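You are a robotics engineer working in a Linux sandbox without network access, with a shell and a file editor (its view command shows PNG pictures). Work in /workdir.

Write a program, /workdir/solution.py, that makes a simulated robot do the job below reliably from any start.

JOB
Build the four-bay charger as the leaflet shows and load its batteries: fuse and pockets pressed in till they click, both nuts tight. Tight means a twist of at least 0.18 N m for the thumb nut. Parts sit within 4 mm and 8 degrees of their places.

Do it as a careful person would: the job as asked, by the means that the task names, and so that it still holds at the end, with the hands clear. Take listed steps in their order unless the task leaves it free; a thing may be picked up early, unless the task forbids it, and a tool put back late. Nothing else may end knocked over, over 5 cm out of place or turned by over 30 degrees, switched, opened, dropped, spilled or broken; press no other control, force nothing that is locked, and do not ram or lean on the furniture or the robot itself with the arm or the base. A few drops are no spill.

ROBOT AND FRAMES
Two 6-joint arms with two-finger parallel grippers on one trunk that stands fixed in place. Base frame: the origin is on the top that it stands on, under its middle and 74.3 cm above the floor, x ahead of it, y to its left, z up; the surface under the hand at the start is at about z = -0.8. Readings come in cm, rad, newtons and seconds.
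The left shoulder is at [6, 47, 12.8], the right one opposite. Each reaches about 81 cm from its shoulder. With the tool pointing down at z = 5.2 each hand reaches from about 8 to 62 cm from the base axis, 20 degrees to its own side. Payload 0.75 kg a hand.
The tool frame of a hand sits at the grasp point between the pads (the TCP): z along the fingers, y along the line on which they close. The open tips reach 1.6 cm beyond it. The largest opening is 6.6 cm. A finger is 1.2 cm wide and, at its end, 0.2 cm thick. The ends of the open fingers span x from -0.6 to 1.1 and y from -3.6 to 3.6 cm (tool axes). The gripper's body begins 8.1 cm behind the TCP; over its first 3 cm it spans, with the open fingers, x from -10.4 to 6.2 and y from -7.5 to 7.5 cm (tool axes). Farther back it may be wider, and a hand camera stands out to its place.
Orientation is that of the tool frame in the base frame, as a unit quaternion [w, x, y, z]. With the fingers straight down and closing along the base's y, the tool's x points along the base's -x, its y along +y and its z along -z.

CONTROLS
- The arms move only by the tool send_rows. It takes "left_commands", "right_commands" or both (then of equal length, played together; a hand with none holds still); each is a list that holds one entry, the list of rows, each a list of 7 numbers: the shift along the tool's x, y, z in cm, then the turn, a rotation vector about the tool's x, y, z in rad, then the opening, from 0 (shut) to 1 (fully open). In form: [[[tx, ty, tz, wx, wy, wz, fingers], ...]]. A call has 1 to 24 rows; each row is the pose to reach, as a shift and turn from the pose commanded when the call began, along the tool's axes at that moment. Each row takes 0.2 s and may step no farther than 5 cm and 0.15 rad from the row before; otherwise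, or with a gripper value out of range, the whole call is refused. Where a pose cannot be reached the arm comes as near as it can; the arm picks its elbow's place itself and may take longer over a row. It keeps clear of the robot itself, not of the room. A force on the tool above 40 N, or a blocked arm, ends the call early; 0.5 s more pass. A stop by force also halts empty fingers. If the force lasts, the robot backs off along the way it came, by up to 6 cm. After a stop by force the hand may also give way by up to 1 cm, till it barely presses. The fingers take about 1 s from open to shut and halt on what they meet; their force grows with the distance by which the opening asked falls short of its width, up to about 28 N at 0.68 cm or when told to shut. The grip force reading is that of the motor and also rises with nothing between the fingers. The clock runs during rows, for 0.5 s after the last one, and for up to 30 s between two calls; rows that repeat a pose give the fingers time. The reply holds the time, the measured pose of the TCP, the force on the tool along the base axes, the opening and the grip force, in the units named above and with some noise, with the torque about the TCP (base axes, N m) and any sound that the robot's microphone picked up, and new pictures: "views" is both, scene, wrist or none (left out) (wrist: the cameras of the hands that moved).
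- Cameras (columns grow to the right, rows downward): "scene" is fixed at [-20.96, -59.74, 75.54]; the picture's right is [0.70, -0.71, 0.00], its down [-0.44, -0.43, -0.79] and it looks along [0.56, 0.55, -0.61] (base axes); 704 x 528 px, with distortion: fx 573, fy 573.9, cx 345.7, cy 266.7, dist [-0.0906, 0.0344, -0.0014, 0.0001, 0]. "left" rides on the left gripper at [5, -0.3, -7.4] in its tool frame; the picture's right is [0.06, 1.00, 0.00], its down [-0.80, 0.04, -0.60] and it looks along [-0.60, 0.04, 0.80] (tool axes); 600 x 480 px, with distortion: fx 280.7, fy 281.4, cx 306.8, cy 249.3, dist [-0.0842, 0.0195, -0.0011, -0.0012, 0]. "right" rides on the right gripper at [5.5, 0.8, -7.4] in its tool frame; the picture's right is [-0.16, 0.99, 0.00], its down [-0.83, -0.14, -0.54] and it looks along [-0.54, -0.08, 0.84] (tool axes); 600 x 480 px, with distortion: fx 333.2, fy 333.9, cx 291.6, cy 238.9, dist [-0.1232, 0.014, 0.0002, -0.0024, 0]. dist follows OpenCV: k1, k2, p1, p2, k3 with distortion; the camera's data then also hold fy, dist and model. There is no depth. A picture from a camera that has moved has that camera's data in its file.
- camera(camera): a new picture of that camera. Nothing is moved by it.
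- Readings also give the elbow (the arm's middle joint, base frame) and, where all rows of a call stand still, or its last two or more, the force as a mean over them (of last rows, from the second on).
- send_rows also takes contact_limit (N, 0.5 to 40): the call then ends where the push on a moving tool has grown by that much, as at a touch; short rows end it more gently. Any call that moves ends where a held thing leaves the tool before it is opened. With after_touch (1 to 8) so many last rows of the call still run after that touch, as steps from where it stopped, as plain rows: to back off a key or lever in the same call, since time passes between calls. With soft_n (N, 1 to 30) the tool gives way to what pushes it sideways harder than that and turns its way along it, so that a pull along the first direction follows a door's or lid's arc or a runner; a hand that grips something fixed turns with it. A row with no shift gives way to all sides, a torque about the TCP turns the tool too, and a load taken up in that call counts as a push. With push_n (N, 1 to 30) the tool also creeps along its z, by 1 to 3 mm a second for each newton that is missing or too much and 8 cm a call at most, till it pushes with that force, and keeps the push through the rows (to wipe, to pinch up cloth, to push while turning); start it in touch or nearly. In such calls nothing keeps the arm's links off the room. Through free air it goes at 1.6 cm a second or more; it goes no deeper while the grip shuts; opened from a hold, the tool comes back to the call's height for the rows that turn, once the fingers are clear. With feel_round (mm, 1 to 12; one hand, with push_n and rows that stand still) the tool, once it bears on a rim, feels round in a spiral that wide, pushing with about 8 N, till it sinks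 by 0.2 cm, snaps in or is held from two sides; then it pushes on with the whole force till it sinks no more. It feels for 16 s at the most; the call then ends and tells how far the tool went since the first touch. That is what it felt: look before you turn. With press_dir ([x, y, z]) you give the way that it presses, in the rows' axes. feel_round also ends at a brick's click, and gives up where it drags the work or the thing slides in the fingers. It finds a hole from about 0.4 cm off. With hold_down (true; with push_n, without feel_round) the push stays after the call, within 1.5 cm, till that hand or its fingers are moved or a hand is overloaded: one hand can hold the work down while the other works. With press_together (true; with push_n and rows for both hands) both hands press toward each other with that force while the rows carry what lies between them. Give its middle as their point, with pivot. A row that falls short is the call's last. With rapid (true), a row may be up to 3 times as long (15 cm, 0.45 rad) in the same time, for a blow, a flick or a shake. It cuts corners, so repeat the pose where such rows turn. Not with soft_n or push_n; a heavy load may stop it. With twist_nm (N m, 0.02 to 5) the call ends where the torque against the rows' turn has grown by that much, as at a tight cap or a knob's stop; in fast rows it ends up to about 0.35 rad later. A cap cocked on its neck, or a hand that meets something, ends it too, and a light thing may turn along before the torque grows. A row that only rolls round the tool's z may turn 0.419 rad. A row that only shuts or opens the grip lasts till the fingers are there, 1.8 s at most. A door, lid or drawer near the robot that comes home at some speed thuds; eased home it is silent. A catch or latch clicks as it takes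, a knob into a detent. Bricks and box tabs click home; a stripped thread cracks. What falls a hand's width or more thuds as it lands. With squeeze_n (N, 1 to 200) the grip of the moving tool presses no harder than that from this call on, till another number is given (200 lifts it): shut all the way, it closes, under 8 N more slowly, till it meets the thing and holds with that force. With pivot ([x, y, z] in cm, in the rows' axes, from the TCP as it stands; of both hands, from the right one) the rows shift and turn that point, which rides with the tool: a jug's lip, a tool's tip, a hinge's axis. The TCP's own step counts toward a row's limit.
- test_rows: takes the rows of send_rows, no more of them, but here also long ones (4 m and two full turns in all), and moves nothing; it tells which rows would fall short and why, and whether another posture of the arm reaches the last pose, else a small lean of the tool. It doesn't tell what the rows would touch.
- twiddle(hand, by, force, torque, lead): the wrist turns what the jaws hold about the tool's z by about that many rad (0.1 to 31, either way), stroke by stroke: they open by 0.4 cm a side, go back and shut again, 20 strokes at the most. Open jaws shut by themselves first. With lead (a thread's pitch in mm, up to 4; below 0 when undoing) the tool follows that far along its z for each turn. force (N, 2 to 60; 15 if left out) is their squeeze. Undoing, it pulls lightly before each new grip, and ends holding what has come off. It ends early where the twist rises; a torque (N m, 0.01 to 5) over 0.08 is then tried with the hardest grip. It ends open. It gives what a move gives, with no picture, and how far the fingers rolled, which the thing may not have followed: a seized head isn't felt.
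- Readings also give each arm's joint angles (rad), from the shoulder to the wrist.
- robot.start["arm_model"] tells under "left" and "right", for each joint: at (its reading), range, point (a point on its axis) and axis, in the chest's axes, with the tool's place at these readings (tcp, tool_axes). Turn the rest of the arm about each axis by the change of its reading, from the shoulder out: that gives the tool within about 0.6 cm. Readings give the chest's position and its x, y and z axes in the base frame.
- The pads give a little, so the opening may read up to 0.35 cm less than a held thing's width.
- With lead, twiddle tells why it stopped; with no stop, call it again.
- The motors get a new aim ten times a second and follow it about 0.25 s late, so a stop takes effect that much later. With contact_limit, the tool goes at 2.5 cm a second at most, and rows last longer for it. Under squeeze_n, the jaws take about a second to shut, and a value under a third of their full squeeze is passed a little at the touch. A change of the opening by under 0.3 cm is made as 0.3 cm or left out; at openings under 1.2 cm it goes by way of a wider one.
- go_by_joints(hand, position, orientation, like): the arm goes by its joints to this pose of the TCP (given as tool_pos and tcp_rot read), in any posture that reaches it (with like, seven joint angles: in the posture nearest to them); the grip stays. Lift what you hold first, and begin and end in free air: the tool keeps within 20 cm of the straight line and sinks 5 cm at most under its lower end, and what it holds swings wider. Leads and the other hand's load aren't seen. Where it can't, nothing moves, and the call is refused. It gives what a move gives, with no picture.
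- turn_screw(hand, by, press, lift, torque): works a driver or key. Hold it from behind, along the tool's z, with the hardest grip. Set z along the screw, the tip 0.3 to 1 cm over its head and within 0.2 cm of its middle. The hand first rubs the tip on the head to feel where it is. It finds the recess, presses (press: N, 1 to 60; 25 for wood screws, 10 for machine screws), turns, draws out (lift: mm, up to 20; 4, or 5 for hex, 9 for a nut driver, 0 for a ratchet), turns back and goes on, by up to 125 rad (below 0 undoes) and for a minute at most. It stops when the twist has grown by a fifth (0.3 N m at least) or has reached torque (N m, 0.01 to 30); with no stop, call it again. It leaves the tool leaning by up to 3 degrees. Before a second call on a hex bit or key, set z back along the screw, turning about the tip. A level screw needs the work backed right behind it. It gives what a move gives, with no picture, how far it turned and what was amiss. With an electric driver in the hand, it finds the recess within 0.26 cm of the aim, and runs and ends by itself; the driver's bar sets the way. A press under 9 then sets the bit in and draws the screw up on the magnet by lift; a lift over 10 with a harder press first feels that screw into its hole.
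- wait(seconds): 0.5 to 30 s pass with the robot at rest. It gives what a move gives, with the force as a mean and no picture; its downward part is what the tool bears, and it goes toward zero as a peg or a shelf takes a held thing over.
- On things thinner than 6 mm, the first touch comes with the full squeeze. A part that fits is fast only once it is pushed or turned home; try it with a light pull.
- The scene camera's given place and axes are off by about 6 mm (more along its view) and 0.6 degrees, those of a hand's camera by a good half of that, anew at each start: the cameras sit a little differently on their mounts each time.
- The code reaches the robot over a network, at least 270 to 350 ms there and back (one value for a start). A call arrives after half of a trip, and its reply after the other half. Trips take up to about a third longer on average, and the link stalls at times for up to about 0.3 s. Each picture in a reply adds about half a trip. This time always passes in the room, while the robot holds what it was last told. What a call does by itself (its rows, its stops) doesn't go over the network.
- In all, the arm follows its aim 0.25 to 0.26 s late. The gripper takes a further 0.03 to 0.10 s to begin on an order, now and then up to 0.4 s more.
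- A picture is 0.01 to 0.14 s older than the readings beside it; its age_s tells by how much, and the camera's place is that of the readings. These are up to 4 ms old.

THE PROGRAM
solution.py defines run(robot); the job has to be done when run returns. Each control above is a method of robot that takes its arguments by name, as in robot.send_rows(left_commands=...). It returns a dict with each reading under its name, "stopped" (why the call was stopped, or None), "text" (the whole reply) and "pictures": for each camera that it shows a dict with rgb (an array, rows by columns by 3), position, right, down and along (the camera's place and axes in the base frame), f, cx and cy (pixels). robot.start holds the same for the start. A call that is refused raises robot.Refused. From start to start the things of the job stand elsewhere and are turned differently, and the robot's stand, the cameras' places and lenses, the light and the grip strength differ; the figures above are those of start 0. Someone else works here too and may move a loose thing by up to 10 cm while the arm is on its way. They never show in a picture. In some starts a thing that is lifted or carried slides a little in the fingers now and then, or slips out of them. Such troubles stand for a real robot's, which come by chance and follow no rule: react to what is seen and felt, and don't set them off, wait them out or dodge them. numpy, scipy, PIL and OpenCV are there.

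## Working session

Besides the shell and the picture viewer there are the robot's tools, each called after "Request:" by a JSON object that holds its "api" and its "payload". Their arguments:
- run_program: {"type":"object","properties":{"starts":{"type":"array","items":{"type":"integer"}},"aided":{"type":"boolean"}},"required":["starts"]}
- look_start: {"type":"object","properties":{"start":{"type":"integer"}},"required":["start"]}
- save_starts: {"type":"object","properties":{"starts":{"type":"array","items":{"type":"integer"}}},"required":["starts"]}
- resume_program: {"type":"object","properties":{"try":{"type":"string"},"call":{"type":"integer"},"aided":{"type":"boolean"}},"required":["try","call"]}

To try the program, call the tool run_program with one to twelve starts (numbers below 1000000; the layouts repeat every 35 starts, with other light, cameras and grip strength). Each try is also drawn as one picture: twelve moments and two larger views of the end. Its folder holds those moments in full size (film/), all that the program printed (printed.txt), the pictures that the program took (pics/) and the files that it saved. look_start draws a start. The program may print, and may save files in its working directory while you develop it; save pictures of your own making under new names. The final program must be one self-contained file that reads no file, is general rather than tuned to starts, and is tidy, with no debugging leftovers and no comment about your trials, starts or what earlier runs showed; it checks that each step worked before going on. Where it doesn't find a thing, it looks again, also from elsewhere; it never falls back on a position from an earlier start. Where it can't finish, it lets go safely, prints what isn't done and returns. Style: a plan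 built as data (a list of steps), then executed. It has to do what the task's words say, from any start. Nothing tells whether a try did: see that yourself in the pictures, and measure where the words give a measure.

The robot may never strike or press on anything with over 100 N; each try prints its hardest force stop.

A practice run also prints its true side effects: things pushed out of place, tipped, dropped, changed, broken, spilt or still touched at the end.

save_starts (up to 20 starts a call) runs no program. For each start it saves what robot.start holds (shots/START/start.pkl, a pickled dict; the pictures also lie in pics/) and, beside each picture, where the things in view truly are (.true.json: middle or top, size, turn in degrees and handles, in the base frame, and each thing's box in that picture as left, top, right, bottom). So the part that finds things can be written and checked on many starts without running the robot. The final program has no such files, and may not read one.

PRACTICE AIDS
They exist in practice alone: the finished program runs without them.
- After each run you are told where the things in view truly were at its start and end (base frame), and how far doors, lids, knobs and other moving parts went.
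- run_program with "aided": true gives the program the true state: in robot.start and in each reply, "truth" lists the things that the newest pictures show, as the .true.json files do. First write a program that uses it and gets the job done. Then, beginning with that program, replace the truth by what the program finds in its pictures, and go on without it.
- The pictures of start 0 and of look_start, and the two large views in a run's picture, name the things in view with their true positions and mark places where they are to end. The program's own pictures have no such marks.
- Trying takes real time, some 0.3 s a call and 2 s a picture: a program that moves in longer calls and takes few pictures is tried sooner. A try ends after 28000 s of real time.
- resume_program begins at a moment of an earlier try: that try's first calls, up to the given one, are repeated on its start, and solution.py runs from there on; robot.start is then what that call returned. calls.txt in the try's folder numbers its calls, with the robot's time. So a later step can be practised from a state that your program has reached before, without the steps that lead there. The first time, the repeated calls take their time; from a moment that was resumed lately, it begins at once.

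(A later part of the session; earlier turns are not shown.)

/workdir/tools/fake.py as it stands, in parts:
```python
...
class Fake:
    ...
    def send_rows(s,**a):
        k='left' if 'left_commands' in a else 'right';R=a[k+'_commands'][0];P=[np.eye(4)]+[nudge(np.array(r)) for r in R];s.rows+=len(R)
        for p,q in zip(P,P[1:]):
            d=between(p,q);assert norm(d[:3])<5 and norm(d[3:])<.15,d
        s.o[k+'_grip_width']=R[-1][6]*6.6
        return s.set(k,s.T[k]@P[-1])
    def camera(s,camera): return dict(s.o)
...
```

```bash
cd /workdir && cat tools/tr.py tools/e_nut.py tools/stub.sh tools/stubx.sh tools/lg.sh tools/ck.py; cat solution.py
```

```text
"""dev only: logging hooks and a driver with checkpoints"""
from x import *
import dev,traceback
IMS=[];ROB=[None];LOG=open('log.txt','w')
def log(*a):print('%4d'%ROB[0].n,*a,file=LOG,flush=True)
dev.print=lambda *a:(log('!!',*a),print(ROB[0].n,*a))
def hook(cls,name,after=None,before=None):
    g=getattr(cls,name)
    def w(s,*a,**k):
        b=before(s,*a,**k) if before else None
        r=g(s,*a,**k)
        if after:after(s,r,b,*a,**k)
        return r
    setattr(cls,name,w)
LAST=[None];_fit=dev.fit
def fit2(*a,**k):LAST[:]=[_fit(*a,**k),a];return LAST[0]
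MODELS={id(v.model):k for k,v in vars(dev).items() if isinstance(v,Kind)};MODELS.update({id(m):k for k,m in FINGERS.items()});SIG=open('sights.pkl','wb')
pb=lambda b:(MODELS[id(b.model)],b.pose,b.size)
dev.fit=fit2
NAMES={'chassis':'charger chassis','cover':'charger cover','card':'circuit card','fan':'cooling fan','nut':'thumb nut','pack':'training pack','pocket':'battery pocket'}
def truth(t):
    T=[x for x in ROB[0].last.get('truth',[]) if x['name']==NAMES.get(t.kind.name,t.kind.name)]
    if not T:return ''
    m=t.body.middle;x=min(T,key=lambda x:norm(m-x['centre']));return 'T%s t%d'%((10*(m-x['centre'])).round().astype(int),x.get('tilt',0))
def a_sight(s,r,b,view,t,*a):
    if not s.terrain:return
    F=LAST[0];log('   sight',t.kind.name,'ok' if r else 'FAIL','%.2f n%d s%.1f'%(F.match,F.points,F.strain),f(between(b,t.frame.local.value)),truth(t))
    A=LAST[1];pickle.dump((ROB[0].n,ROB[0].k,pb(A[1]),A[2],[pb(x) for x in A[3]]),SIG);SIG.flush()
    cv2.imwrite('o_%04d_%s.jpg'%(ROB[0].n,t.kind.name[:4]),overlay(view.picture,[F.body],view.fingers,1,False))
hook(World,'sight',a_sight,lambda s,v,t,*a:t.frame.local.value)
def part(s):return '%s F%s w%.2f'%(f(between(s.target,s.thing.pose)),s.arm.force.round().astype(int),s.arm.width)
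tl=lambda P:round(angle(P[:3,2],-Z)/DEG)
hook(Fitting,'choose',lambda s,r,b:log('CARRY',s.step.kind.name,s.arm.side,'final' if s.move.final else 'via %s'%s.move.target[:2,3].round(),'from',s.thing.pose[:2,3].round(),'tilt',tl(s.thing.pose@s.move.grip),tl(s.target@s.move.grip),'w%.2f cost %.1f'%(s.move.width,s.move.cost)))
hook(Fitting,'grasp',lambda s,r,b:log('  grasp',f(between(s.thing.pose@s.move.grip,s.arm.tool.pose)),'w%.2f'%s.arm.width))
for n in('insert','lower','press','screw','check'):hook(Fitting,n,lambda s,r,b,n=n:log('  '+n,part(s)))
hook(Fitting,'release',None,lambda s,*a:log('  release',part(s)))
CUR=[None]
hook(World,'search',lambda s,r,b,*a:s.terrain and log('  search',[(x.kind.name,round(x.score,2),x.pose[:3,3].round(),x.pose[2,:3].round()) for x in sorted(r,key=lambda x:-x.score)[:3]]))
hook(World,'study',lambda s,r,b,t,*a:log('  study',t.found,part(CUR[0]),truth(t)))
def cur():return part(CUR[0]) if CUR[0] and CUR[0].arm and CUR[0].arm.held else ''
hook(Arm,'dip',lambda s,r,b,p,d:log('   dip %.2f'%d,cur()))
hook(Arm,'settle',lambda s,r,b,g,p,t:log('   settle',ROB[0].n-b,'%.3f'%s.astray(g,p)),lambda s,*a:ROB[0].n)
hook(Arm,'push',lambda s,r,b,*a,**k:log('   push',a,k,cur()))
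def a_call(s,r,b,c,**k):
    e=extra(r) if c!='camera' else ''
    if e:log('   >>',c,e)
hook(Rig,'call',a_call)
def begin(robot,ck=None):
    R=ROB[0]=Rec(robot)
    if ck:
        L,k=restore(glob.glob('/workdir/runs/'+ck+'_*.pkl')[0],R)
    else:
        L,k=Lookout(World(Rig(R))),0;L.survey();save((L,0),R,'0');log('size %.3f missing'%L.rig.belief.size,[t.kind.name for t in L.world.things if not t.found])
    return R,L,k
def drive(robot,ck=None,until=99):
    t0=time.process_time();R,L,k=begin(robot,ck)
    for i in range(k,min(len(PLAN),until)):
        log('STEP',i);CUR[0]=Fitting(L,PLAN[i])
        try:CUR[0].run()
        except Trouble as e:print('GAVE UP at step',i,e);break
        except Exception:traceback.print_exc(-3,sys.stdout);break
        save((L,i+1),R,str(i+1))
    else:print('DONE')
    print('cpu %.0f'%(time.process_time()-t0))
from tr import *
def go(robot):
    R,L,k=begin(robot,'020_start10/ck_9');F=CUR[0]=Fitting(L,PLAN[9]);F.choose()
    while 1:
        try:F.grasp();F.lift()
        except Trouble as e:log(e);F.recover();F.choose();continue
        if F.move.final:break
        F.set_down();F.choose()
    a=F.arm
    def T():
        v=a.look();F.world.sight(v,F.world.cover);F.thing.frame.loosen(F.SLIDE,a.tool.pose@pose(PINCH));F.world.sight(v,F.thing)
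        log('TRUTH',[(t['name'][-5:],t['centre'],t['foot_top_z'],t['yaw'],t['tilt']) for t in R.last['truth'] if t['name'] in('thumb nut','charger cover') and t['centre'][2]>3],part(F))
    try:F.insert()
    except Trouble as e:log(e)
    T();a.push(6);T()
    for by in (3.1,6.28,6.28,12,20):
        a.call('twiddle',hand=a.side,by=by,force=15,torque=.25,lead=1.5);T()
#!/bin/bash
# usage: stub.sh 'python args for tr.drive'
cat > /workdir/solution.py <<F
import os;os.environ['OMP_NUM_THREADS']='1'
import sys;sys.path.insert(0,'/workdir/tools')
import tr
def run(robot):tr.drive(robot,$1)
F
#!/bin/bash
cat > /workdir/solution.py <<F
import os;os.environ['OMP_NUM_THREADS']='1'
import sys;sys.path.insert(0,'/workdir/tools')
import $1
def run(robot):$1.go(robot)
F
#!/bin/bash
# lg.sh RUN from [to]: compact log
awk -v a=${2:-0} -v b=${3:-99999} '$1>=a && $1<=b' /workdir/runs/$1/log.txt | sed -E 's/ +/ /g; s/\[ /[/g; s/ \]/]/g; s/([0-9])\.([] ])/\1\2/g' | grep -Ev '^ ?[0-9]+ (release|insert|lower|press) ' | cut -c1-${W:-170}
"""dev only: checkpoints of the program's state"""
from dev import *
import dev,io
from rec import Rec
def _consts():
    G=vars(dev);D={k:v for k,v in G.items() if isinstance(v,Kind)}
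    D.update({'step%d'%i:s for i,s in enumerate(G.get('PLAN',[]))});return D
def save(obj,robot,tag):
    ids={id(v):k for k,v in _consts().items()};ids[id(robot)]='robot'
    class P(pickle.Pickler):
        def persistent_id(s,o):return ids.get(id(o))
    with open(f'ck_{tag}_{robot.n}.pkl','wb') as f:P(f).dump(obj)
def restore(path,robot):
    D=dict(_consts(),robot=robot)
    class U(pickle.Unpickler):
        def persistent_load(s,k):return D[k]
    if robot is not None:robot.n=int(path.split('_')[-1][:-4])
    return U(open(path,'rb')).load()
def run(robot):
    def show(o,tag):print(tag,o['stopped'],o['left_tool_pos'],o['left_ft_force'],o['left_wrist_torque'],o['left_grip_width'],o['left_joint angles'][6],o.get('fingers rolled'),o.get('strokes'),o.get('heard'))
    def T():print([(t['centre'],t['yaw']) for t in robot.camera(camera='left')['truth'] if t['name'] in('thumb nut','charger chassis')and t['centre'][2]>3])
    def row(w,f,**k):return robot.send_rows(left_commands=[[[0,0,0,0,0,w,f]]*2],**k)
    show(row(0,0),'shut')
    for i in range(9):show(row(.04,0),i)
    T();show(row(0,.6),'open');row(-.36,.6)
    for tq in (.2,.25):
        show(robot.twiddle(hand='left',by=3,force=15,torque=tq,lead=1.0),'tw');T()
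```

```bash
cd /workdir && cat runs/025_start10/printed.txt; echo; cat runs/024_start10/printed.txt | cut -c1-400; tail -25 runs/025_start10/calls.txt | cut -c1-250
```

```text
shut None [27.82, 9.87, 7.86] [0.4, -0.8, 1.2] [0.18, 0.03, -0.03] 2.4 -2.566 None None None
0 None [27.82, 9.87, 7.86] [-0.2, 1.8, 0.0] [0.07, 0.07, 0.18] 2.4 -2.576 None None None
1 None [27.82, 9.87, 7.86] [-1.1, 1.4, 0.5] [0.05, 0.04, 0.14] 2.4 -2.62 None None None
2 None [27.83, 9.88, 7.86] [-0.8, 1.8, 0.3] [0.13, 0.08, 0.13] 2.38 -2.663 None None None
3 None [27.84, 9.88, 7.86] [-1.0, 2.5, 0.1] [0.06, 0.07, 0.08] 2.38 -2.71 None None None
4 None [27.84, 9.88, 7.86] [-0.4, 2.1, -1.2] [-0.05, 0.03, 0.04] 2.37 -2.756 None None None
5 None [27.85, 9.88, 7.86] [1.5, -0.8, -0.3] [0.11, 0.07, 0.1] 2.37 -2.791 None None None
6 None [27.89, 9.88, 7.87] [-0.6, 1.4, 0.1] [0.12, 0.05, 0.11] 2.35 -2.822 None None None
7 None [27.92, 9.86, 7.87] [1.1, 0.0, 0.4] [0.14, 0.04, 0.23] 2.34 -2.859 None None None
8 None [27.92, 9.86, 7.87] [-1.3, 2.4, -5.1] [-0.14, -0.04, 0.2] 2.34 -2.894 None None None
[([27.4, 0.4, 3.9], -94.0), ([28.0, 9.6, 7.2], -60.0)]
open None [27.93, 9.87, 7.88] [-0.7, 1.0, -0.7] [-0.07, -0.12, 0.0] 3.94 -2.897 None None None
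tw the grip shut on nothing [29.68, 9.82, 8.39] [-1.5, 2.1, -0.5] [-0.15, -0.05, 0.01] 0.0 -2.066 1.344 2 None
[([27.3, 0.5, 3.9], -93.0), ([27.8, 9.8, 7.2], -60.0)]
tw the jaws are shut, and hold nothing [29.68, 9.82, 8.39] [-2.1, 1.1, 0.3] [-0.16, -0.08, 0.0] 0.0 -2.066 0.0 0 None
[([27.3, 0.5, 3.9], -93.0), ([27.8, 9.8, 7.2], -60.0)]

{'stopped': None, 'time': 1131.3, 'left_tool_pos': [28.08, 9.76, 8.03], 'left_tcp_rot': [-0.001, 0.982, -0.189, -0.001], 'left_ft_force': [0.2, 1.6, -0.2], 'left_wrist_torque': [-0.12, -0.08, 0.02], 'left_grip_width': 5.78, 'left_grasp_force': 0.1, 'fingers rolled': 6.004, 'strokes': 3} 0]]
fingers rolled: 6.004
strokes: 3
[{'name': 'charger chassis', 'centre': [27.4, 0.4, 3.9], 'size': [22.0, 15.8, 7.7], 'yaw': -94.0, 'tilt': 0, 'foot_top_z': [0.0, 7.7]}, {'name': 'thumb nut', 'centre': [28.0, 9.7, 7.3], 'size': [2.5, 2.5, 1.7], 'yaw': -95.0, 'tilt': 0, 'foot_top_z': [6.5, 8.1]}]
{'stopped': None, 'time': 1187.1, 'left_tool_pos': [27.74, 9.87, 7.84], 'left_tcp_rot': [0.0, 0.973, -0.229, -0.002], 'left_ft_force': [-0.9, 1.3, -0.4], 'left_wrist_torque': [0.09, -0.01, -0.03], 'left_grip_width': 5.73, 'left_grasp_force': 0.1, 'fingers rolled': 6.004, 'strokes': 5} 0]]
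fingers rolled: 6.004
strokes: 5
[{'name': 'charger chassis', 'centre': [27.4, 0.4, 3.9], 'size': [22.0, 15.8, 7.7], 'yaw': -94.0, 'tilt': 0, 'foot_top_z': [0.0, 7.7]}, {'name': 'thumb nut', 'centre': [28.0, 9.7, 7.2], 'size': [2.5, 2.5, 1.7], 'yaw': -57.0, 'tilt': 0, 'foot_top_z': [6.4, 8.1]}]
{'stopped': 'the grip shut on nothing', 'time': 1221.6, 'left_tool_pos': [29.75, 9.87, 8.21], 'left_tcp_rot': [0.004, 0.998, 0.055, 0.006], 'left_ft_force': [1.2, -1.9, 1.6], 'left_wrist_torque': [0.15, 0.08, -0.03], 'left_grip_width': 0.0, 'left_grasp_force': 23.0, 'fingers rolled': 1.344, 'strokes': 2} 0]]
fingers rolled: 1.344
strokes: 2
stopped: the grip shut on nothing
[{'name': 'charger chassis', 'centre': [27.4, 0.5, 3.9], 'size': [22.0, 15.8, 7.7], 'yaw': -93.0, 'tilt': 0, 'foot_top_z': [0.0, 7.7]}, {'name': 'thumb nut', 'centre': [27.9, 9.7, 7.2], 'size': [2.5, 2.5, 1.7], 'yaw': -57.0, 'tilt': 0, 'foot_top_z': [6.4, 8.1]}]
448 995.1 s camera
449 1030.6 s twiddle
450 1030.9 s camera
451 1095.0 s twiddle
452 1131.3 s twiddle
453 1131.7 s camera
454 1187.1 s twiddle
455 1187.4 s camera
456 1189.3 s send_rows
457 1190.5 s send_rows
458 1191.8 s send_rows
459 1193.0 s send_rows
460 1194.2 s send_rows
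461 1195.5 s send_rows
462 1196.7 s send_rows
463 1198.0 s send_rows
464 1199.2 s send_rows
465 1200.5 s send_rows
466 1200.8 s camera
467 1202.8 s send_rows
468 1204.0 s send_rows
469 1237.8 s twiddle
470 1238.1 s camera
471 1240.6 s twiddle
472 1240.9 s camera
```

```bash
cd /workdir && cat src/d_chain.py src/e_belief.py src/f_clutter.py src/h_views.py
```

```text
# --------------------------------------------------------------------------
# Arm kinematics
# --------------------------------------------------------------------------

def spins(axis, angles):
    """Rotation matrices about a coordinate axis, one for each angle."""
    first, second = (axis + 1) % 3, (axis + 2) % 3
    matrices = np.zeros((*np.shape(angles), 3, 3))
    matrices[..., axis, axis] = 1
    matrices[..., first, first] = matrices[..., second, second] = np.cos(angles)
    matrices[..., second, first] = np.sin(angles)
    matrices[..., first, second] = -np.sin(angles)
    return matrices


class Chain:
    """One arm: waist, shoulder, elbow, forearm roll, wrist bend and wrist roll.  Works on batches."""

    MOVING = [0, 1, 3, 4, 5, 6]

    def __init__(self, description, chest):
        points, axes, at, limits = (np.array(description[key])[self.MOVING]
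                                    for key in ("point", "axis", "at", "range"))
        upper, fore, hand = points[2] - points[1], points[4] - points[2], description["tcp"] - points[4]
        self.shoulder = points[1] + chest
        self.upper, self.fore, self.hand = norm(upper), norm(fore), norm(hand)
        self.signs = np.sign([axes[0] @ Z, 1, 1, axes[3] @ fore, 1, axes[5] @ hand])
        self.crook = math.atan2(np.cross(Z, upper) @ axes[1], upper[2]) - at[1]
        self.low, self.high = limits[:, 0] + 0.03, limits[:, 1] - 0.03
        self.low[2], self.low[4] = self.crook + 0.2, 0.25

    def links(self, q):
        """Elbow, wrist, axes of the forearm, axes after its roll, and the tool's pose."""
        waist = spins(2, q[..., 0])
        elbow = self.shoulder + self.upper * (waist @ spins(1, q[..., 1] + self.crook))[..., 2]
        fore = waist @ spins(1, q[..., 1] + q[..., 2])
        wrist = elbow + self.fore * fore[..., 2]
        rolled = fore @ spins(2, q[..., 3])
        tool = np.zeros((*q.shape[:-1], 4, 4))
        tool[..., :3, :3] = rolled @ spins(1, q[..., 4]) @ spins(2, q[..., 5])
        tool[..., :3, 3], tool[..., 3, 3] = wrist + self.hand * tool[..., :3, 2], 1
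        return elbow, wrist, fore, rolled, tool

    def tool(self, q):
        return self.links(q)[-1]

    def solve(self, tool):
        """Joint angles for tool poses; out of reach, the arm is stretched."""
        wrist = tool[..., :3, 3] - self.hand * tool[..., :3, 2] - self.shoulder
        bend = np.arccos(np.clip((norm(wrist) ** 2 - self.upper ** 2 - self.fore ** 2)
                                 / (2 * self.upper * self.fore), -1, 1))
        waist = np.arctan2(wrist[..., 1], wrist[..., 0])
        lean = (np.arctan2(norm(wrist[..., :2]), wrist[..., 2])
                - np.arctan2(self.fore * np.sin(bend), self.upper + self.fore * np.cos(bend)))
        rest = np.swapaxes(spins(2, waist) @ spins(1, lean + bend), -1, -2) @ tool[..., :3, :3]
        return np.stack([waist, lean - self.crook, bend + self.crook,
                         np.arctan2(rest[..., 1, 2], rest[..., 0, 2]), np.arccos(np.clip(rest[..., 2, 2], -1, 1)),
                         np.arctan2(rest[..., 2, 1], -rest[..., 2, 0])], -1)

    def room(self, q):
        """How far the joints are from their limits."""
        return np.minimum(q - self.low, self.high - q).min(-1)

    def axes(self, q):
        """A point on each joint's axis, the axes, and the tool's pose."""
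        elbow, wrist, fore, rolled, tool = self.links(q)
        return (np.array([self.shoulder, self.shoulder, elbow, wrist, wrist, wrist]),
                np.array([Z, fore[:, 1], fore[:, 1], fore[:, 2], rolled[:, 1], tool[:3, 2]]), tool)

    def jacobian(self, q):
        """The tool's shift and turn, in its own axes, for a turn of each joint."""
        points, axes, tool = self.axes(q)
        return np.hstack([np.cross(axes, tool[:3, 3] - points) @ tool[:3, :3], axes @ tool[:3, :3]]).T

    def torques(self, q, load):
        """Rough torques (N m) of the arm's weight and a load (kg) about the joints."""
        points, axes, tool = self.axes(q)
        masses = np.array([0.0, 0.8, 0.3, 0.4, 0.7, load])
        middles = np.array([points[0], 0.3 * points[1] + 0.7 * points[2], 0.65 * points[2] + 0.35 * points[3],
                            0.15 * points[2] + 0.85 * points[3], carry(tool, -9.5 * Z), tool[:3, 3]])
        levers = (np.cross(Z, middles[None] - points[:, None]) * axes[:, None]).sum(2)
        return np.triu(levers) @ masses * 0.0981


# --------------------------------------------------------------------------
# What is known of the arms and the parts: one Kalman filter over a tree of frames
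# --------------------------------------------------------------------------

def adjoint(matrix):
    """Takes a small shift and turn from a frame's own axes to those of its parent."""
    out = np.zeros((6, 6))
    out[:3, :3] = out[3:, 3:] = matrix[:3, :3]
    out[:3, 3:] = np.cross(matrix[:3, 3], matrix[:3, :3].T).T
    return out


def spread(shift, turn):
    """A covariance from the deviations of a shift (cm) and a turn (degrees)."""
    return np.diag(np.concatenate([np.ones(3) * shift, np.ones(3) * turn * DEG]) ** 2)


class Unknown:
    """A few numbers or a pose that the filter estimates."""

    def __init__(self, value, index):
        self.value, self.index = np.array(value, float), index

    def correct(self, step):
        self.value = self.value @ nudge(step) if self.value.ndim == 2 else self.value + step


class Belief:
    ROOM = 260

    def __init__(self):
        self.covariance = np.zeros((self.ROOM, self.ROOM))
        self.unknowns = []
        self.sizing = self.add([1.0], [[0.05 ** 2]])
        self.table = Frame(self, None, pose((0, 0, -1.0)), spread((0, 0, 0.7), (0.05, 0.05, 0)))

    @property
    def size(self):
        return float(self.sizing.value[0])

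    def add(self, value, covariance):
        start = self.unknowns[-1].index.stop if self.unknowns else 0
        self.unknowns.append(Unknown(value, slice(start, start + len(covariance))))
        self.forget(self.unknowns[-1], covariance)
        return self.unknowns[-1]

    def forget(self, unknown, covariance, kept=0.0):
        """Scales what is known of an unknown by `kept`, and adds fresh uncertainty."""
        self.covariance[unknown.index] *= kept
        self.covariance[:, unknown.index] *= kept
        self.covariance[unknown.index, unknown.index] += covariance

    def learn(self, jacobian, information, gradient):
        """Takes in a measurement given in information form."""
        cross = self.covariance @ jacobian.T
        gain = cross @ np.linalg.inv(np.eye(len(gradient)) + information @ jacobian @ cross)
        self.covariance -= gain @ information @ cross.T
        self.covariance = (self.covariance + self.covariance.T) / 2
        step = gain @ gradient
        for unknown in self.unknowns:
            unknown.correct(step[unknown.index])

    def relation(self, viewpoint, frame):
        """A frame's pose in another, and how it depends on the unknowns."""
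        (first, first_jacobian), (second, second_jacobian) = viewpoint.locate(), frame.locate()
        relative = inverse(first) @ second
        return relative, second_jacobian - adjoint(inverse(relative)) @ first_jacobian


class Frame:
    """A frame at an uncertain pose in its parent."""

    def __init__(self, belief, parent, local, covariance):
        self.belief, self.parent = belief, parent
        self.local = belief.add(local, covariance)

    @property
    def pose(self):
        return self.local.value if self.parent is None else self.parent.pose @ self.local.value

    def locate(self):
        above, jacobian = self.parent.locate() if self.parent else (np.eye(4), np.zeros((6, Belief.ROOM)))
        jacobian = adjoint(inverse(self.local.value)) @ jacobian
        jacobian[:, self.local.index] += np.eye(6)
        return above @ self.local.value, jacobian

    def attach(self, parent):
        """From now on the frame moves with another parent."""
        relative, jacobian = self.belief.relation(parent, self)
        covariance, index = self.belief.covariance, self.local.index
        rows = jacobian @ covariance
        covariance[index], covariance[:, index] = rows, rows.T
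        covariance[index, index] = rows @ jacobian.T
        self.parent, self.local.value = parent, relative

    def relabel(self, turn):
        """Gives the frame other axes, for a thing that looks the same turned."""
        mapping, covariance, index = adjoint(inverse(turn)), self.belief.covariance, self.local.index
        covariance[index] = mapping @ covariance[index]
        covariance[:, index] = covariance[:, index] @ mapping.T
        self.local.value = self.local.value @ turn

    def loosen(self, covariance, about=None, kept=1.0):
        """Adds uncertainty, given in the frame `about` (by default level axes at the frame's place)."""
        about = pose(self.pose[:3, 3]) if about is None else about
        mapping = adjoint(inverse(self.pose) @ about)
        self.belief.forget(self.local, mapping @ covariance @ mapping.T, kept)

    def put(self, parent, where, covariance, about=None):
        """Starts afresh from a pose in the base frame."""
        self.parent, self.local.value = parent, inverse(parent.pose) @ where
        self.loosen(covariance, about, kept=0.0)


class Joints:
    """The frame at the end of an arm's joints, whose readings are off and whose links sag."""

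    OFFSETS = np.diag((np.array([1.5, 1.0, 1.5, 3.5, 1.5, 3.0]) * DEG) ** 2)
    SAGS = np.diag((np.array([0.0, 0.04, 0.3, 0.5, 0.7, 0.0]) * DEG) ** 2)

    def __init__(self, belief, chain):
        self.chain, self.read, self.load = chain, np.zeros(6), 0.0
        self.offset = belief.add(np.zeros(6), self.OFFSETS)
        self.sag = belief.add(np.array([0.0, 0.01, 0.2, 0.3, 0.2, 0.0]) * DEG, self.SAGS)
        self.torques = np.zeros(6)

    def set(self, read, load):
        self.read, self.load, self.torques = read, load, self.chain.torques(read, load)

    def true_for(self, read, load):
        return read + self.offset.value + self.sag.value * self.chain.torques(read, load)

    @property
    def true(self):
        return self.read + self.offset.value + self.sag.value * self.torques

    def reading_for(self, true):
        return true - self.offset.value - self.sag.value * self.chain.torques(true - self.offset.value, self.load)

    @property
    def pose(self):
        return self.chain.tool(self.true)

    def locate(self):
        jacobian, columns = np.zeros((6, Belief.ROOM)), self.chain.jacobian(self.true)
        jacobian[:, self.offset.index], jacobian[:, self.sag.index] = columns, columns * self.torques
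        return self.pose, jacobian


# --------------------------------------------------------------------------
# Keeping clear of things
# --------------------------------------------------------------------------

def boxes_at(where, middles, halves, rounding=0.0):
    """Rows of (middle, half sides, rounding, axes) for boxes given in the frame `where`."""
    count = len(middles)
    return np.hstack([carry(where, middles), np.broadcast_to(halves, (count, 3)),
                      np.broadcast_to(rounding, count)[:, None], np.tile(where[:3, :3].ravel(), (count, 1))])


def upright_boxes(where, bulk):
    x, y, length, width, bottom, top = np.array(bulk, float).reshape(-1, 6).T
    return boxes_at(where, np.stack([x, y, (bottom + top) / 2], 1), np.stack([length, width, top - bottom], 1) / 2)


def ball_boxes(balls):
    return boxes_at(np.eye(4), balls[:, :3], 0.0, balls[:, 3])


def placed_balls(where, balls):
    """Balls given in a frame, for one pose of that frame or for many."""
    middles = balls[:, :3] @ np.swapaxes(where[..., :3, :3], -1, -2) + where[..., None, :3, 3]
    return np.concatenate([middles, np.broadcast_to(balls[:, 3:], (*middles.shape[:-1], 1))], -1)


def ball_gaps(first, second):
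    """The least distance between two sets of balls."""
    one, other = first[..., :3], second[..., :3]
    squares = ((one ** 2).sum(-1)[..., :, None] + (other ** 2).sum(-1)[..., None, :]
               - 2 * one @ np.swapaxes(other, -1, -2))
    return (np.sqrt(np.abs(squares)) - first[..., :, None, 3] - second[..., None, :, 3]).min((-1, -2))


class Terrain:
    """Things of unknown shape, as heights over a grid of 1 cm."""

    CELLS = np.stack(np.meshgrid(np.arange(-6.0, 73), np.arange(-80.0, 76), indexing="ij"), -1)

    def __init__(self, heights, floor):
        self.origin = np.append(self.CELLS[0, 0], floor + 0.5)
        self.distances = ndimage.distance_transform_edt(np.arange(45) >= heights[..., None]).astype(np.float32)

    def gaps(self, balls):
        places = (balls[:, :3] - self.origin).T
        return ndimage.map_coordinates(self.distances, places, order=1, mode="nearest") - balls[:, 3]


class Clutter:
    """Rounded boxes and terrain over a level floor."""

    FAR = 3.0

    def __init__(self, boxes, floor=-99.0, terrain=None):
        self.boxes, self.floor, self.terrain = np.concatenate(boxes).astype(np.float32), floor, terrain
        self.axes = self.boxes[:, 7:].reshape(-1, 3, 3)
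        reach = (np.abs(self.axes) @ self.boxes[:, 3:6, None])[..., 0] + self.boxes[:, 6:7] + self.FAR
        self.lows, self.highs = self.boxes[:, :3] - reach, self.boxes[:, :3] + reach

    def gaps(self, balls):
        """Each ball's distance from the nearest surface, up to FAR."""
        flat = balls.reshape(-1, 4).astype(np.float32)
        gaps = np.minimum(flat[:, 2] - flat[:, 3] - self.floor, self.FAR).astype(np.float32)
        if self.terrain:
            gaps = np.minimum(gaps, self.terrain.gaps(flat))
        for first in range(0, len(flat), 20000):
            points, radii = flat[first:first + 20000, :3], flat[first:first + 20000, 3:]
            near = np.ones((len(points), len(self.boxes)), bool)
            for axis in range(3):
                near &= points[:, axis, None] + radii > self.lows[:, axis]
                near &= points[:, axis, None] - radii < self.highs[:, axis]
            ball, which = np.nonzero(near)
            boxes = self.boxes[which, :7]
            beyond = np.abs(np.einsum("ni,nij->nj", points[ball] - boxes[:, :3], self.axes[which])) - boxes[:, 3:6]
            distance = norm(np.maximum(beyond, 0)) + np.minimum(beyond.max(1), 0)
            np.minimum.at(gaps, first + ball, distance - boxes[:, 6] - radii[ball, 0])
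        return gaps.reshape(balls.shape[:-1])


# --------------------------------------------------------------------------
# Choosing where to look from
# --------------------------------------------------------------------------

def frames_along(directions, rolls):
    """Rotation matrices whose z axes are the given directions."""
    across = unit(np.cross(Y + 1e-6, directions))
    return np.stack([across, np.cross(directions, across), directions], -1) @ spins(2, rolls)


class Window:
    """The part of a hand camera's picture that its fingers leave free."""

    CELL = 6

    def __init__(self, arm, blockers):
        self.lens = arm.lens
        columns, rows = np.meshgrid(*(np.arange(self.CELL / 2, side, self.CELL) for side in self.lens.extent))
        self.rays = self.lens.rays(np.stack([columns, rows], -1))
        free = cast(blockers, self.rays.reshape(-1, 3))[3].reshape(rows.shape) < 0
        self.room = ndimage.distance_transform_edt(np.pad(free, 1))[1:-1, 1:-1].astype(np.float32) * self.CELL

    def margins(self, points):
        """How many pixels inside the free part the points (in the camera's frame) appear."""
        pixels = self.lens.project(points)
        cells = np.clip(pixels // self.CELL, 0, np.array(self.room.shape[::-1]) - 1).astype(int)
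        shown = self.lens.holds(pixels) & (points[..., 2] > 0.5 * norm(points))
        return self.room[cells[..., 1], cells[..., 0]] * shown


def viewpoints(arm, window, targets, distances, slant, clutter, count=1500):
    """Random joint angles, clear of the clutter, at which the camera has one of the targets in view."""
    random = arm.rig.random
    rays = random.choice(window.rays[window.room > 0.5 * window.room.max()], count)
    tilt, bearing = slant * np.sqrt(random.random(count)), random.uniform(0, 2 * math.pi, count)
    away = np.stack([np.sin(tilt) * np.cos(bearing), np.sin(tilt) * np.sin(bearing), np.cos(tilt)], 1)
    cameras = np.tile(np.eye(4), (count, 1, 1))
    cameras[:, :3, :3] = (frames_along(-away, random.uniform(0, 2 * math.pi, count))
                          @ np.swapaxes(frames_along(rays, np.zeros(count)), 1, 2))
    cameras[:, :3, 3] = random.choice(targets, count) + away * random.uniform(*distances, (count, 1))
    angles = arm.chain.solve(cameras @ inverse(arm.camera.local.value))
    angles = angles[(arm.chain.room(angles) > 0.15) & (np.abs(angles[:, 3]) < 1.5)]
    return angles[arm.gaps(angles, clutter) > 2.5]


def in_cameras(arm, angles, points):
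    """The camera's places at the joint angles, and the points in its frames there."""
    cameras = arm.chain.tool(angles) @ arm.camera.local.value
    return cameras[:, :3, 3], (points - cameras[:, None, :3, 3]) @ cameras[:, :3, :3]


def shortest_round(start, stops):
    """The stops in an order that keeps the way short."""
    way = [start, *stops]
    for _ in range(3):
        for first, last in itertools.combinations(range(1, len(way)), 2):
            other = way[:first] + way[first:last + 1][::-1] + way[last + 1:]
            way = min(way, other, key=lambda order: stride(np.array(order[:-1]), np.array(order[1:])).sum())
    return way[1:]


def covering_views(arm, window, points, distances, clutter, count):
    """Joint angles from which the points are seen from near by and from several sides."""
    angles = viewpoints(arm, window, points, distances, 40 * DEG, clutter, 2500)
    eyes, seen = in_cameras(arm, angles, points)
    sides = unit(eyes[:, None] - points)
    worth = (window.margins(seen) > 20) * np.minimum(distances[0] * 1.2 / norm(seen), 1) ** 2 * sides[..., 2] ** 2
    novelty, covered, chosen = np.ones_like(worth), np.zeros(len(points)), []
    for _ in range(min(count, len(angles))):
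        best = np.argmax((worth * novelty) @ 0.4 ** covered)
        covered += worth[best] * novelty[best]
        novelty = np.where(worth[best] > 0.3, np.minimum(novelty, norm(sides - sides[best]) / 0.5), novelty)
        chosen.append(angles[best])
    return shortest_round(arm.joints.true, chosen)
```

```bash
cd /workdir && ls runs/025_start10 runs/025_start10/pics runs/025_start10/film | head -50; cat runs/023_start10/log.txt | tail -30 | cut -c1-260
```

```text
runs/025_start10:
calls.txt
film
film.png
pics
printed.txt
solution.py

runs/025_start10/film:
00_1031s.png
01_1031s.png
02_1095s.png
03_1095s.png
04_1095s.png
05_1095s.png
06_1187s.png
07_1187s.png
08_1187s.png
09_1187s.png
10_1241s.png
11_1241s.png

runs/025_start10/pics:
514_left.json
514_left.png
525_left.json
525_left.png
529_left.json
529_left.png
531_left.json
531_left.png
 432    sight cover ok 0.64 n267 s3.1 [ 0.3  0.   0.9  0.1  0.1 -0.1] T[ 0 -1 -3] t0
 432    sight chassis ok 0.50 n30 s0.4 [-0.  0. -0. -0.  0.  0.] T[ 2 -1 -4] t0
 434    settle 1 0.057
 435    sight nut ok 0.63 n277 s0.5 [-0.  -0.2  0.  -0.5  0.   0.2] T[ 1 -1 -2] t2
 435    sight cover ok 0.63 n243 s1.6 [-0.   0.   0.1  0.   0.  -0. ] T[ 0 -1 -3] t0
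 435    sight chassis FAIL 0.27 n17 s0.2 [0. 0. 0. 0. 0. 0.] T[ 2 -1 -4] t0
 438    settle 3 0.016
 439    dip 1.38 [ 0.2 -0.1 11.6 -0.2  0.1  0.3] F[-3  4  7] w2.38
 440    dip 0.30 [ 0.4 -1.   6.5 -0.5  0.6  0.1] F[0 1 3] w2.38
 440   insert [ 0.4 -1.   6.5 -0.5  0.6  0.1] F[0 1 3] w2.38
 441    sight cover ok 0.66 n266 s0.4 [-0. -0.  0.  0.  0. -0.] T[ 0 -2 -3] t0
 441    sight nut ok 0.63 n289 s0.4 [ 0.  -0.1 -0.  -1.  -0.1 -0.1] T[ 1 -2 -2] t0
 441 TRUTH [('cover', [27.4, 0.4, 4.9], [0.8, 8.9], -94.0, 0), ('b nut', [28.0, 9.7, 7.8], [7.0, 8.7], -117.0, 0)] [-0.2 -1.1  6.4 -1.5  0.5  0.1] F[0 1 3] w2.38
 443    push (6,) {} [-0.3 -0.7  6.5 -1.4  0.6 -0.1] F[ 2 -3  3] w2.38
 444    sight cover ok 0.66 n267 s1.0 [-0.  0.  0.  0.  0. -0.] T[ 0 -2 -3] t0
 444    sight nut ok 0.66 n273 s0.2 [-0.  -0.1  0.  -0.5 -0.   0. ] T[ 1 -2 -2] t0
 444 TRUTH [('cover', [27.4, 0.4, 4.9], [0.8, 8.9], -94.0, 0), ('b nut', [28.0, 9.7, 7.8], [7.0, 8.7], -116.0, 0)] [-0.2 -1.   6.4 -1.9  0.5 -0. ] F[ 2 -3  3] w2.38
 445    >> twiddle fingers rolled: 3.107 / strokes: 2
 446    sight cover ok 0.63 n241 s1.3 [-0.   0.   0.1  0.  -0.  -0. ] T[ 1 -2 -3] t0
 446    sight nut ok 0.64 n302 s1.2 [ 0.1  1.   0.3  3.3  0.2 -0.2] T[ 1 -2 -2] t0
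 446 TRUTH [('cover', [27.4, 0.4, 4.9], [0.8, 8.9], -94.0, 0), ('b nut', [28.0, 9.7, 7.8], [6.9, 8.6], 72.0, 0)] [  -0.1   -0.3    6.2   -0.7    1.1 -177.8] F[ 3 -4  0] w3.78
 447    >> twiddle fingers rolled: 6.283 / strokes: 3
 448    sight cover ok 0.62 n227 s1.0 [-0. -0.  0. -0.  0. -0.] T[ 1 -2 -2] t0
 448    sight nut ok 0.66 n313 s0.8 [-0.   1.4  0.3 -0.1 -0.1  0. ] T[ 1 -2 -2] t0
 448 TRUTH [('cover', [27.4, 0.4, 4.9], [0.8, 8.9], -94.0, 0), ('b nut', [28.0, 9.7, 7.7], [6.8, 8.5], 75.0, 0)] [  -0.2   -0.7    4.8   -0.     1.5 -176.9] F[-3  4 -2] w5.78
 449    >> twiddle fingers rolled: 6.283 / strokes: 3
 450    sight cover ok 0.65 n223 s0.6 [-0. -0. -0. -0.  0.  0.] T[ 1 -2 -2] t0
 450    sight nut ok 0.65 n302 s1.5 [ 0.1 -1.4 -1.4  0.6  0.2 -0.1] T[ 1 -2 -2] t0
 450 TRUTH [('cover', [27.4, 0.4, 4.9], [0.8, 8.9], -94.0, 0), ('b nut', [28.0, 9.7, 7.6], [6.7, 8.4], 76.0, 0)] [   0.2   -0.4    4.4    0.4    0.7 -176.2] F[ 3 -3  1] w5.78
 451    >> twiddle fingers rolled: 9.948 / strokes: 7
```

```bash
cd /workdir && cat > solution.py <<'E'
def run(robot):
    def show(o,tag):print(tag,o['stopped'],o['left_tool_pos'],o['left_ft_force'],o['left_wrist_torque'][2],o['left_grip_width'],o['left_grasp_force'],o['left_joint angles'][6],o.get('heard'))
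    def T():print([(t['centre'],t['yaw']) for t in robot.camera(camera='left')['truth'] if t['name'] in('thumb nut','charger chassis')and t['centre'][2]>3])
    def row(w,f,n=2,z=0,**k):return robot.send_rows(left_commands=[[[0,0,z*(i+1)/n,0,0,w*(i+1)/n,f] for i in range(n)]],**k)
    show(row(-2,.6,14),'back')
    show(row(0,0),'shut')
    show(row(0,0,squeeze_n=200),'shut200')
    for tw in (.15,.2,.25,.3,.4):
        show(row(.6,0,6,twist_nm=tw),tw);T()
        show(row(0,.6),'open');row(-.3,.6,3);show(row(0,0),'shut')
E
```

```text
(no output)
```

Request:
{"api": "resume_program", "payload": {"try": "024_start10", "call": 455, "aided": true}}

```text
start 10: the program ran to its end; ended at 1231 s after 28 calls; force stops 0; side effects: gang nut1 is still touched; picture: runs/026_start10/film.png
truly, at the start (base frame, cm): charger chassis middle [27.4, 0.4, 3.9], turned -94.0 degrees; power supply middle [42.2, -29.2, 1.8], turned 76.0 degrees; circuit card middle [43.6, 11.5, 2.7], turned 78.0 degrees; circuit card middle [42.6, 9.2, 2.7], turned 77.0 degrees; circuit card middle [41.8, 5.5, 2.7], turned 77.0 degrees; circuit card middle [40.9, 1.8, 2.7], turned 77.0 degrees; cooling fan middle [33.8, 18.5, 2.1], turned 91.0 degrees; capacitor middle [14.9, -2.4, 1.8], turned -179.0 degrees; charger cover middle [43.7, 32.6, 4.0], turned -84.0 degrees; training pack middle [11.7, -30.8, 4.5], turned 103.0 degrees; training pack middle [16.4, -29.7, 4.5], turned 103.0 degrees; training pack middle [21.1, -28.7, 4.5], turned 103.0 degrees; training pack middle [25.8, -27.6, 4.5], turned 103.0 degrees; fuse middle [28.9, -17.0, 0.5], turned 65.0 degrees; thumb nut middle [39.9, -2.9, 0.8], turned 79.0 degrees; thumb nut middle [40.3, -12.6,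 0.8], turned -26.0 degrees
truly, at the end (base frame, cm): charger chassis middle [27.4, 0.4, 3.9], turned -94.0 degrees; power supply middle [31.4, 3.2, 2.6], turned 86.0 degrees; circuit card middle [24.0, 3.6, 2.9], turned 87.0 degrees; circuit card middle [23.7, 0.2, 2.9], turned 87.0 degrees; circuit card middle [24.2, 7.0, 2.9], turned 87.0 degrees; circuit card middle [23.5, -3.1, 2.9], turned 86.0 degrees; cooling fan middle [31.1, -4.1, 2.9], turned -94.0 degrees; charger cover middle [27.3, 0.3, 4.9], turned -94.0 degrees; training pack middle [11.7, -30.8, 4.5], turned 103.0 degrees; training pack middle [16.4, -29.7, 4.5], turned 103.0 degrees; training pack middle [21.1, -28.7, 4.5], turned 103.0 degrees; training pack middle [25.8, -27.6, 4.5], turned 103.0 degrees; fuse middle [23.3, -6.5, 2.6], turned -94.0 degrees; thumb nut middle [39.9, -2.9, 0.8], turned 79.0 degrees; thumb nut middle [28.0, 9.7, 7.2], turned -69.0 degrees; battery pocket middle [12.7, 6.5, 1.2], turned 110.0 degrees
back None [27.75, 9.76, 7.89] [1.4, 0.3, 0.7] -0.01 3.94 0.0 -0.565 None
shut None [27.93, 9.84, 7.87] [0.8, 1.0, -0.3] -0.06 2.38 32.5 -0.565 None
shut200 None [27.93, 9.84, 7.87] [-0.2, 0.6, -0.4] -0.05 2.38 33.0 -0.565 None
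0.15 stopped in row 3 (left hand): the torque grew by the amount asked; the commanded pose is now the measured one [27.94, 9.85, 7.87] [-0.4, 0.6, 0.5] -0.19 2.34 32.3 -0.775 None
[([27.4, 0.4, 3.9], -94.0), ([28.0, 9.7, 7.2], -59.0)]
open None [27.92, 9.88, 7.87] [-0.5, 1.2, -0.4] -0.01 3.94 0.1 -0.756 None
shut None [27.92, 9.89, 7.87] [-1.0, 1.2, 0.7] -0.01 2.4 33.1 -0.45 None
0.2 stopped in row 5 (left hand): the torque grew by the amount asked; the commanded pose is now the measured one [27.95, 9.87, 7.87] [-0.4, 1.5, -0.1] -0.12 2.34 32.7 -0.862 None
[([27.4, 0.4, 3.9], -94.0), ([28.0, 9.7, 7.2], -62.0)]
open None [27.94, 9.9, 7.87] [-0.9, 1.4, -0.9] -0.06 3.94 0.0 -0.845 None
shut None [27.94, 9.87, 7.87] [2.1, -2.5, 2.4] 0.0 2.4 32.6 -0.548 None
0.25 stopped in row 5 (left hand): the torque grew by the amount asked; the commanded pose is now the measured one [28.0, 9.95, 7.87] [0.1, 0.9, -0.4] -0.09 2.35 32.8 -0.963 None
[([27.4, 0.4, 3.9], -94.0), ([28.0, 9.7, 7.2], -65.0)]
open None [27.98, 9.98, 7.87] [-0.8, 1.2, -0.7] 0.01 3.95 0.1 -0.955 None
shut None [27.96, 9.9, 7.85] [1.2, -2.9, 2.8] 0.01 2.4 32.8 -0.656 None
0.3 None [28.28, 10.19, 7.85] [2.1, -1.6, 2.9] 0.08 2.29 32.5 -1.241 None
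[([27.4, 0.4, 3.9], -94.0), ([28.0, 9.7, 7.2], -65.0)]
open None [28.3, 10.2, 7.85] [-1.4, 0.1, -0.6] -0.03 3.98 0.1 -1.244 None
shut None [28.03, 10.03, 7.83] [2.4, -3.3, 1.6] 0.01 2.34 32.5 -0.955 None
0.4 None [28.6, 10.24, 7.84] [4.1, -1.7, 0.4] 0.13 2.21 32.8 -1.536 None
[([27.4, 0.4, 3.9], -94.0), ([28.0, 9.7, 7.2], -69.0)]
open None [28.12, 9.97, 7.85] [1.5, -2.2, -0.3] -0.04 3.98 0.0 -1.548 None
shut None [28.17, 10.11, 7.85] [-0.2, 1.0, 0.5] -0.03 2.34 33.0 -1.248 None
```

```bash
cd /workdir && cat > solution.py <<'E'
def run(robot):
    def show(o,tag):print(tag,(o['stopped'] or '')[:16],o['left_tool_pos'],o['left_ft_force'],o['left_wrist_torque'][2],o['left_grip_width'],o['left_grasp_force'],o['left_joint angles'][6],o.get('heard'))
    def T():print([(t['centre'],t['yaw']) for t in robot.camera(camera='left')['truth'] if t['name'] in('thumb nut','charger chassis')and t['centre'][2]>3])
    def row(w,f,n=2,z=0,x=0,**k):return robot.send_rows(left_commands=[[[x*(i+1)/n,0,z*(i+1)/n,0,0,w*(i+1)/n,f] for i in range(n)]],**k)
    show(row(-2,.6,14),'back')
    show(row(0,.6,x=-.28,z=.1),'mid')
    show(row(0,0),'shut');T()
    P=dict(pivot=[.28,0,0])
    for i in range(14):show(row(.04,0,1,**P),i)
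    T()
    for k in range(3):
        show(row(0,.6),'open');row(-.4,.6,3,**P);show(row(0,0),'shut')
        show(row(.45,0,6,**P),'roll');T()
E
```

```text
(no output)
```

Request:
{"api": "resume_program", "payload": {"try": "024_start10", "call": 455, "aided": true}}

```text
start 10: the program ran to its end; ended at 1230 s after 34 calls; force stops 0; side effects: gang nut1 is still touched; picture: runs/027_start10/film.png
truly, at the start (base frame, cm): charger chassis middle [27.4, 0.4, 3.9], turned -94.0 degrees; power supply middle [42.2, -29.2, 1.8], turned 76.0 degrees; circuit card middle [43.6, 11.5, 2.7], turned 78.0 degrees; circuit card middle [42.6, 9.2, 2.7], turned 77.0 degrees; circuit card middle [41.8, 5.5, 2.7], turned 77.0 degrees; circuit card middle [40.9, 1.8, 2.7], turned 77.0 degrees; cooling fan middle [33.8, 18.5, 2.1], turned 91.0 degrees; capacitor middle [14.9, -2.4, 1.8], turned -179.0 degrees; charger cover middle [43.7, 32.6, 4.0], turned -84.0 degrees; training pack middle [11.7, -30.8, 4.5], turned 103.0 degrees; training pack middle [16.4, -29.7, 4.5], turned 103.0 degrees; training pack middle [21.1, -28.7, 4.5], turned 103.0 degrees; training pack middle [25.8, -27.6, 4.5], turned 103.0 degrees; fuse middle [28.9, -17.0, 0.5], turned 65.0 degrees; thumb nut middle [39.9, -2.9, 0.8], turned 79.0 degrees; thumb nut middle [40.3, -12.6, 0.8], turned -26.0 degrees
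truly, at the end (base frame, cm): charger chassis middle [27.4, 0.4, 3.9], turned -94.0 degrees; power supply middle [31.5, 3.2, 2.6], turned 86.0 degrees; circuit card middle [24.0, 3.6, 2.9], turned 87.0 degrees; circuit card middle [23.7, 0.2, 2.9], turned 87.0 degrees; circuit card middle [24.2, 7.0, 2.9], turned 87.0 degrees; circuit card middle [23.5, -3.1, 2.9], turned 86.0 degrees; charger cover middle [27.3, 0.3, 4.9], turned -94.0 degrees; training pack middle [11.7, -30.8, 4.5], turned 103.0 degrees; training pack middle [16.4, -29.7, 4.5], turned 103.0 degrees; training pack middle [21.1, -28.7, 4.5], turned 103.0 degrees; training pack middle [25.8, -27.6, 4.5], turned 103.0 degrees; fuse middle [23.3, -6.5, 2.6], turned -94.0 degrees; thumb nut middle [39.9, -2.9, 0.8], turned 79.0 degrees; thumb nut middle [28.0, 9.7, 7.2], turned -69.0 degrees; battery pocket middle [12.7, 6.5, 1.2], turned 110.0 degrees; battery pocket middle [11.8, 29.7, 1.2], turned -77.0 degrees
back  [27.75, 9.76, 7.89] [1.4, 0.3, 0.7] -0.01 3.94 0.0 -0.565 None
mid  [27.7, 9.63, 7.92] [-3.4, 5.5, -0.4] -0.01 3.94 0.1 -0.562 None
shut  [27.94, 9.69, 7.95] [-2.5, 4.6, -0.4] -0.05 2.38 33.0 -0.562 None
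[([27.4, 0.4, 3.9], -94.0), ([28.0, 9.7, 7.2], -57.0)]
0  [27.94, 9.68, 7.94] [-3.7, 6.1, -0.7] 0.12 2.38 32.9 -0.583 None
1  [27.93, 9.67, 7.94] [-2.2, 5.5, 0.4] 0.03 2.38 33.5 -0.628 None
2  [27.92, 9.68, 7.94] [-1.0, 4.7, 0.5] 0.08 2.37 33.0 -0.668 None
3  [27.92, 9.71, 7.94] [-0.7, 5.4, 0.2] 0.11 2.35 32.9 -0.705 None
4  [27.93, 9.72, 7.94] [-1.3, 3.6, 2.0] 0.22 2.35 33.5 -0.733 None
5  [27.92, 9.7, 7.94] [0.4, 0.1, 4.2] 0.17 2.35 33.3 -0.78 None
6  [27.91, 9.68, 7.94] [-1.1, 2.7, 1.1] 0.22 2.35 32.9 -0.808 None
7  [27.9, 9.69, 7.94] [-1.3, 3.5, 0.5] 0.24 2.35 32.7 -0.841 None
8  [27.9, 9.67, 7.94] [0.6, 0.8, 3.7] 0.27 2.37 32.3 -0.887 None
9  [27.89, 9.66, 7.94] [-1.7, 3.6, 0.6] 0.32 2.37 32.5 -0.923 None
10  [27.87, 9.66, 7.93] [-0.1, 0.2, 0.5] 0.33 2.37 32.7 -0.958 None
11  [27.86, 9.65, 7.93] [-0.4, 1.6, 0.7] 0.36 2.37 32.8 -1.0 None
12  [27.85, 9.65, 7.93] [-0.7, 1.1, 1.2] 0.32 2.37 32.8 -1.037 None
13  [27.83, 9.64, 7.93] [0.1, 1.3, 0.8] 0.24 2.38 33.1 -1.089 None
[([27.4, 0.4, 3.9], -94.0), ([28.0, 9.6, 7.2], -68.0)]
open  [27.62, 9.52, 7.94] [-0.1, -0.4, 1.2] 0.02 3.98 0.0 -1.114 None
shut  [27.88, 9.53, 7.93] [-1.6, 3.5, -0.2] -0.05 2.4 33.3 -0.723 None
roll  [27.67, 9.41, 7.95] [-0.5, 0.2, 1.3] 0.24 2.4 32.9 -1.143 None
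[([27.4, 0.4, 3.9], -94.0), ([28.0, 9.6, 7.2], -69.0)]
open  [27.75, 9.46, 7.95] [1.0, -1.8, 1.6] 0.01 4.0 0.2 -1.164 None
shut  [27.83, 9.4, 7.92] [0.4, 1.7, 0.3] 0.0 2.38 33.2 -0.771 None
roll  [27.51, 9.26, 7.88] [0.2, -3.4, 2.2] 0.21 2.4 32.8 -1.185 None
[([27.4, 0.4, 3.9], -94.0), ([28.0, 9.6, 7.2], -69.0)]
open  [27.6, 9.35, 7.85] [1.2, -1.9, 0.3] 0.0 4.0 0.1 -1.216 None
shut  [27.83, 9.51, 7.88] [0.2, 0.3, -0.1] -0.05 2.38 33.1 -0.822 None
roll  [27.52, 9.33, 7.9] [-0.4, -2.3, 6.2] 0.15 2.4 32.4 -1.243 None
[([27.4, 0.4, 3.9], -94.0), ([28.0, 9.7, 7.2], -69.0)]
```

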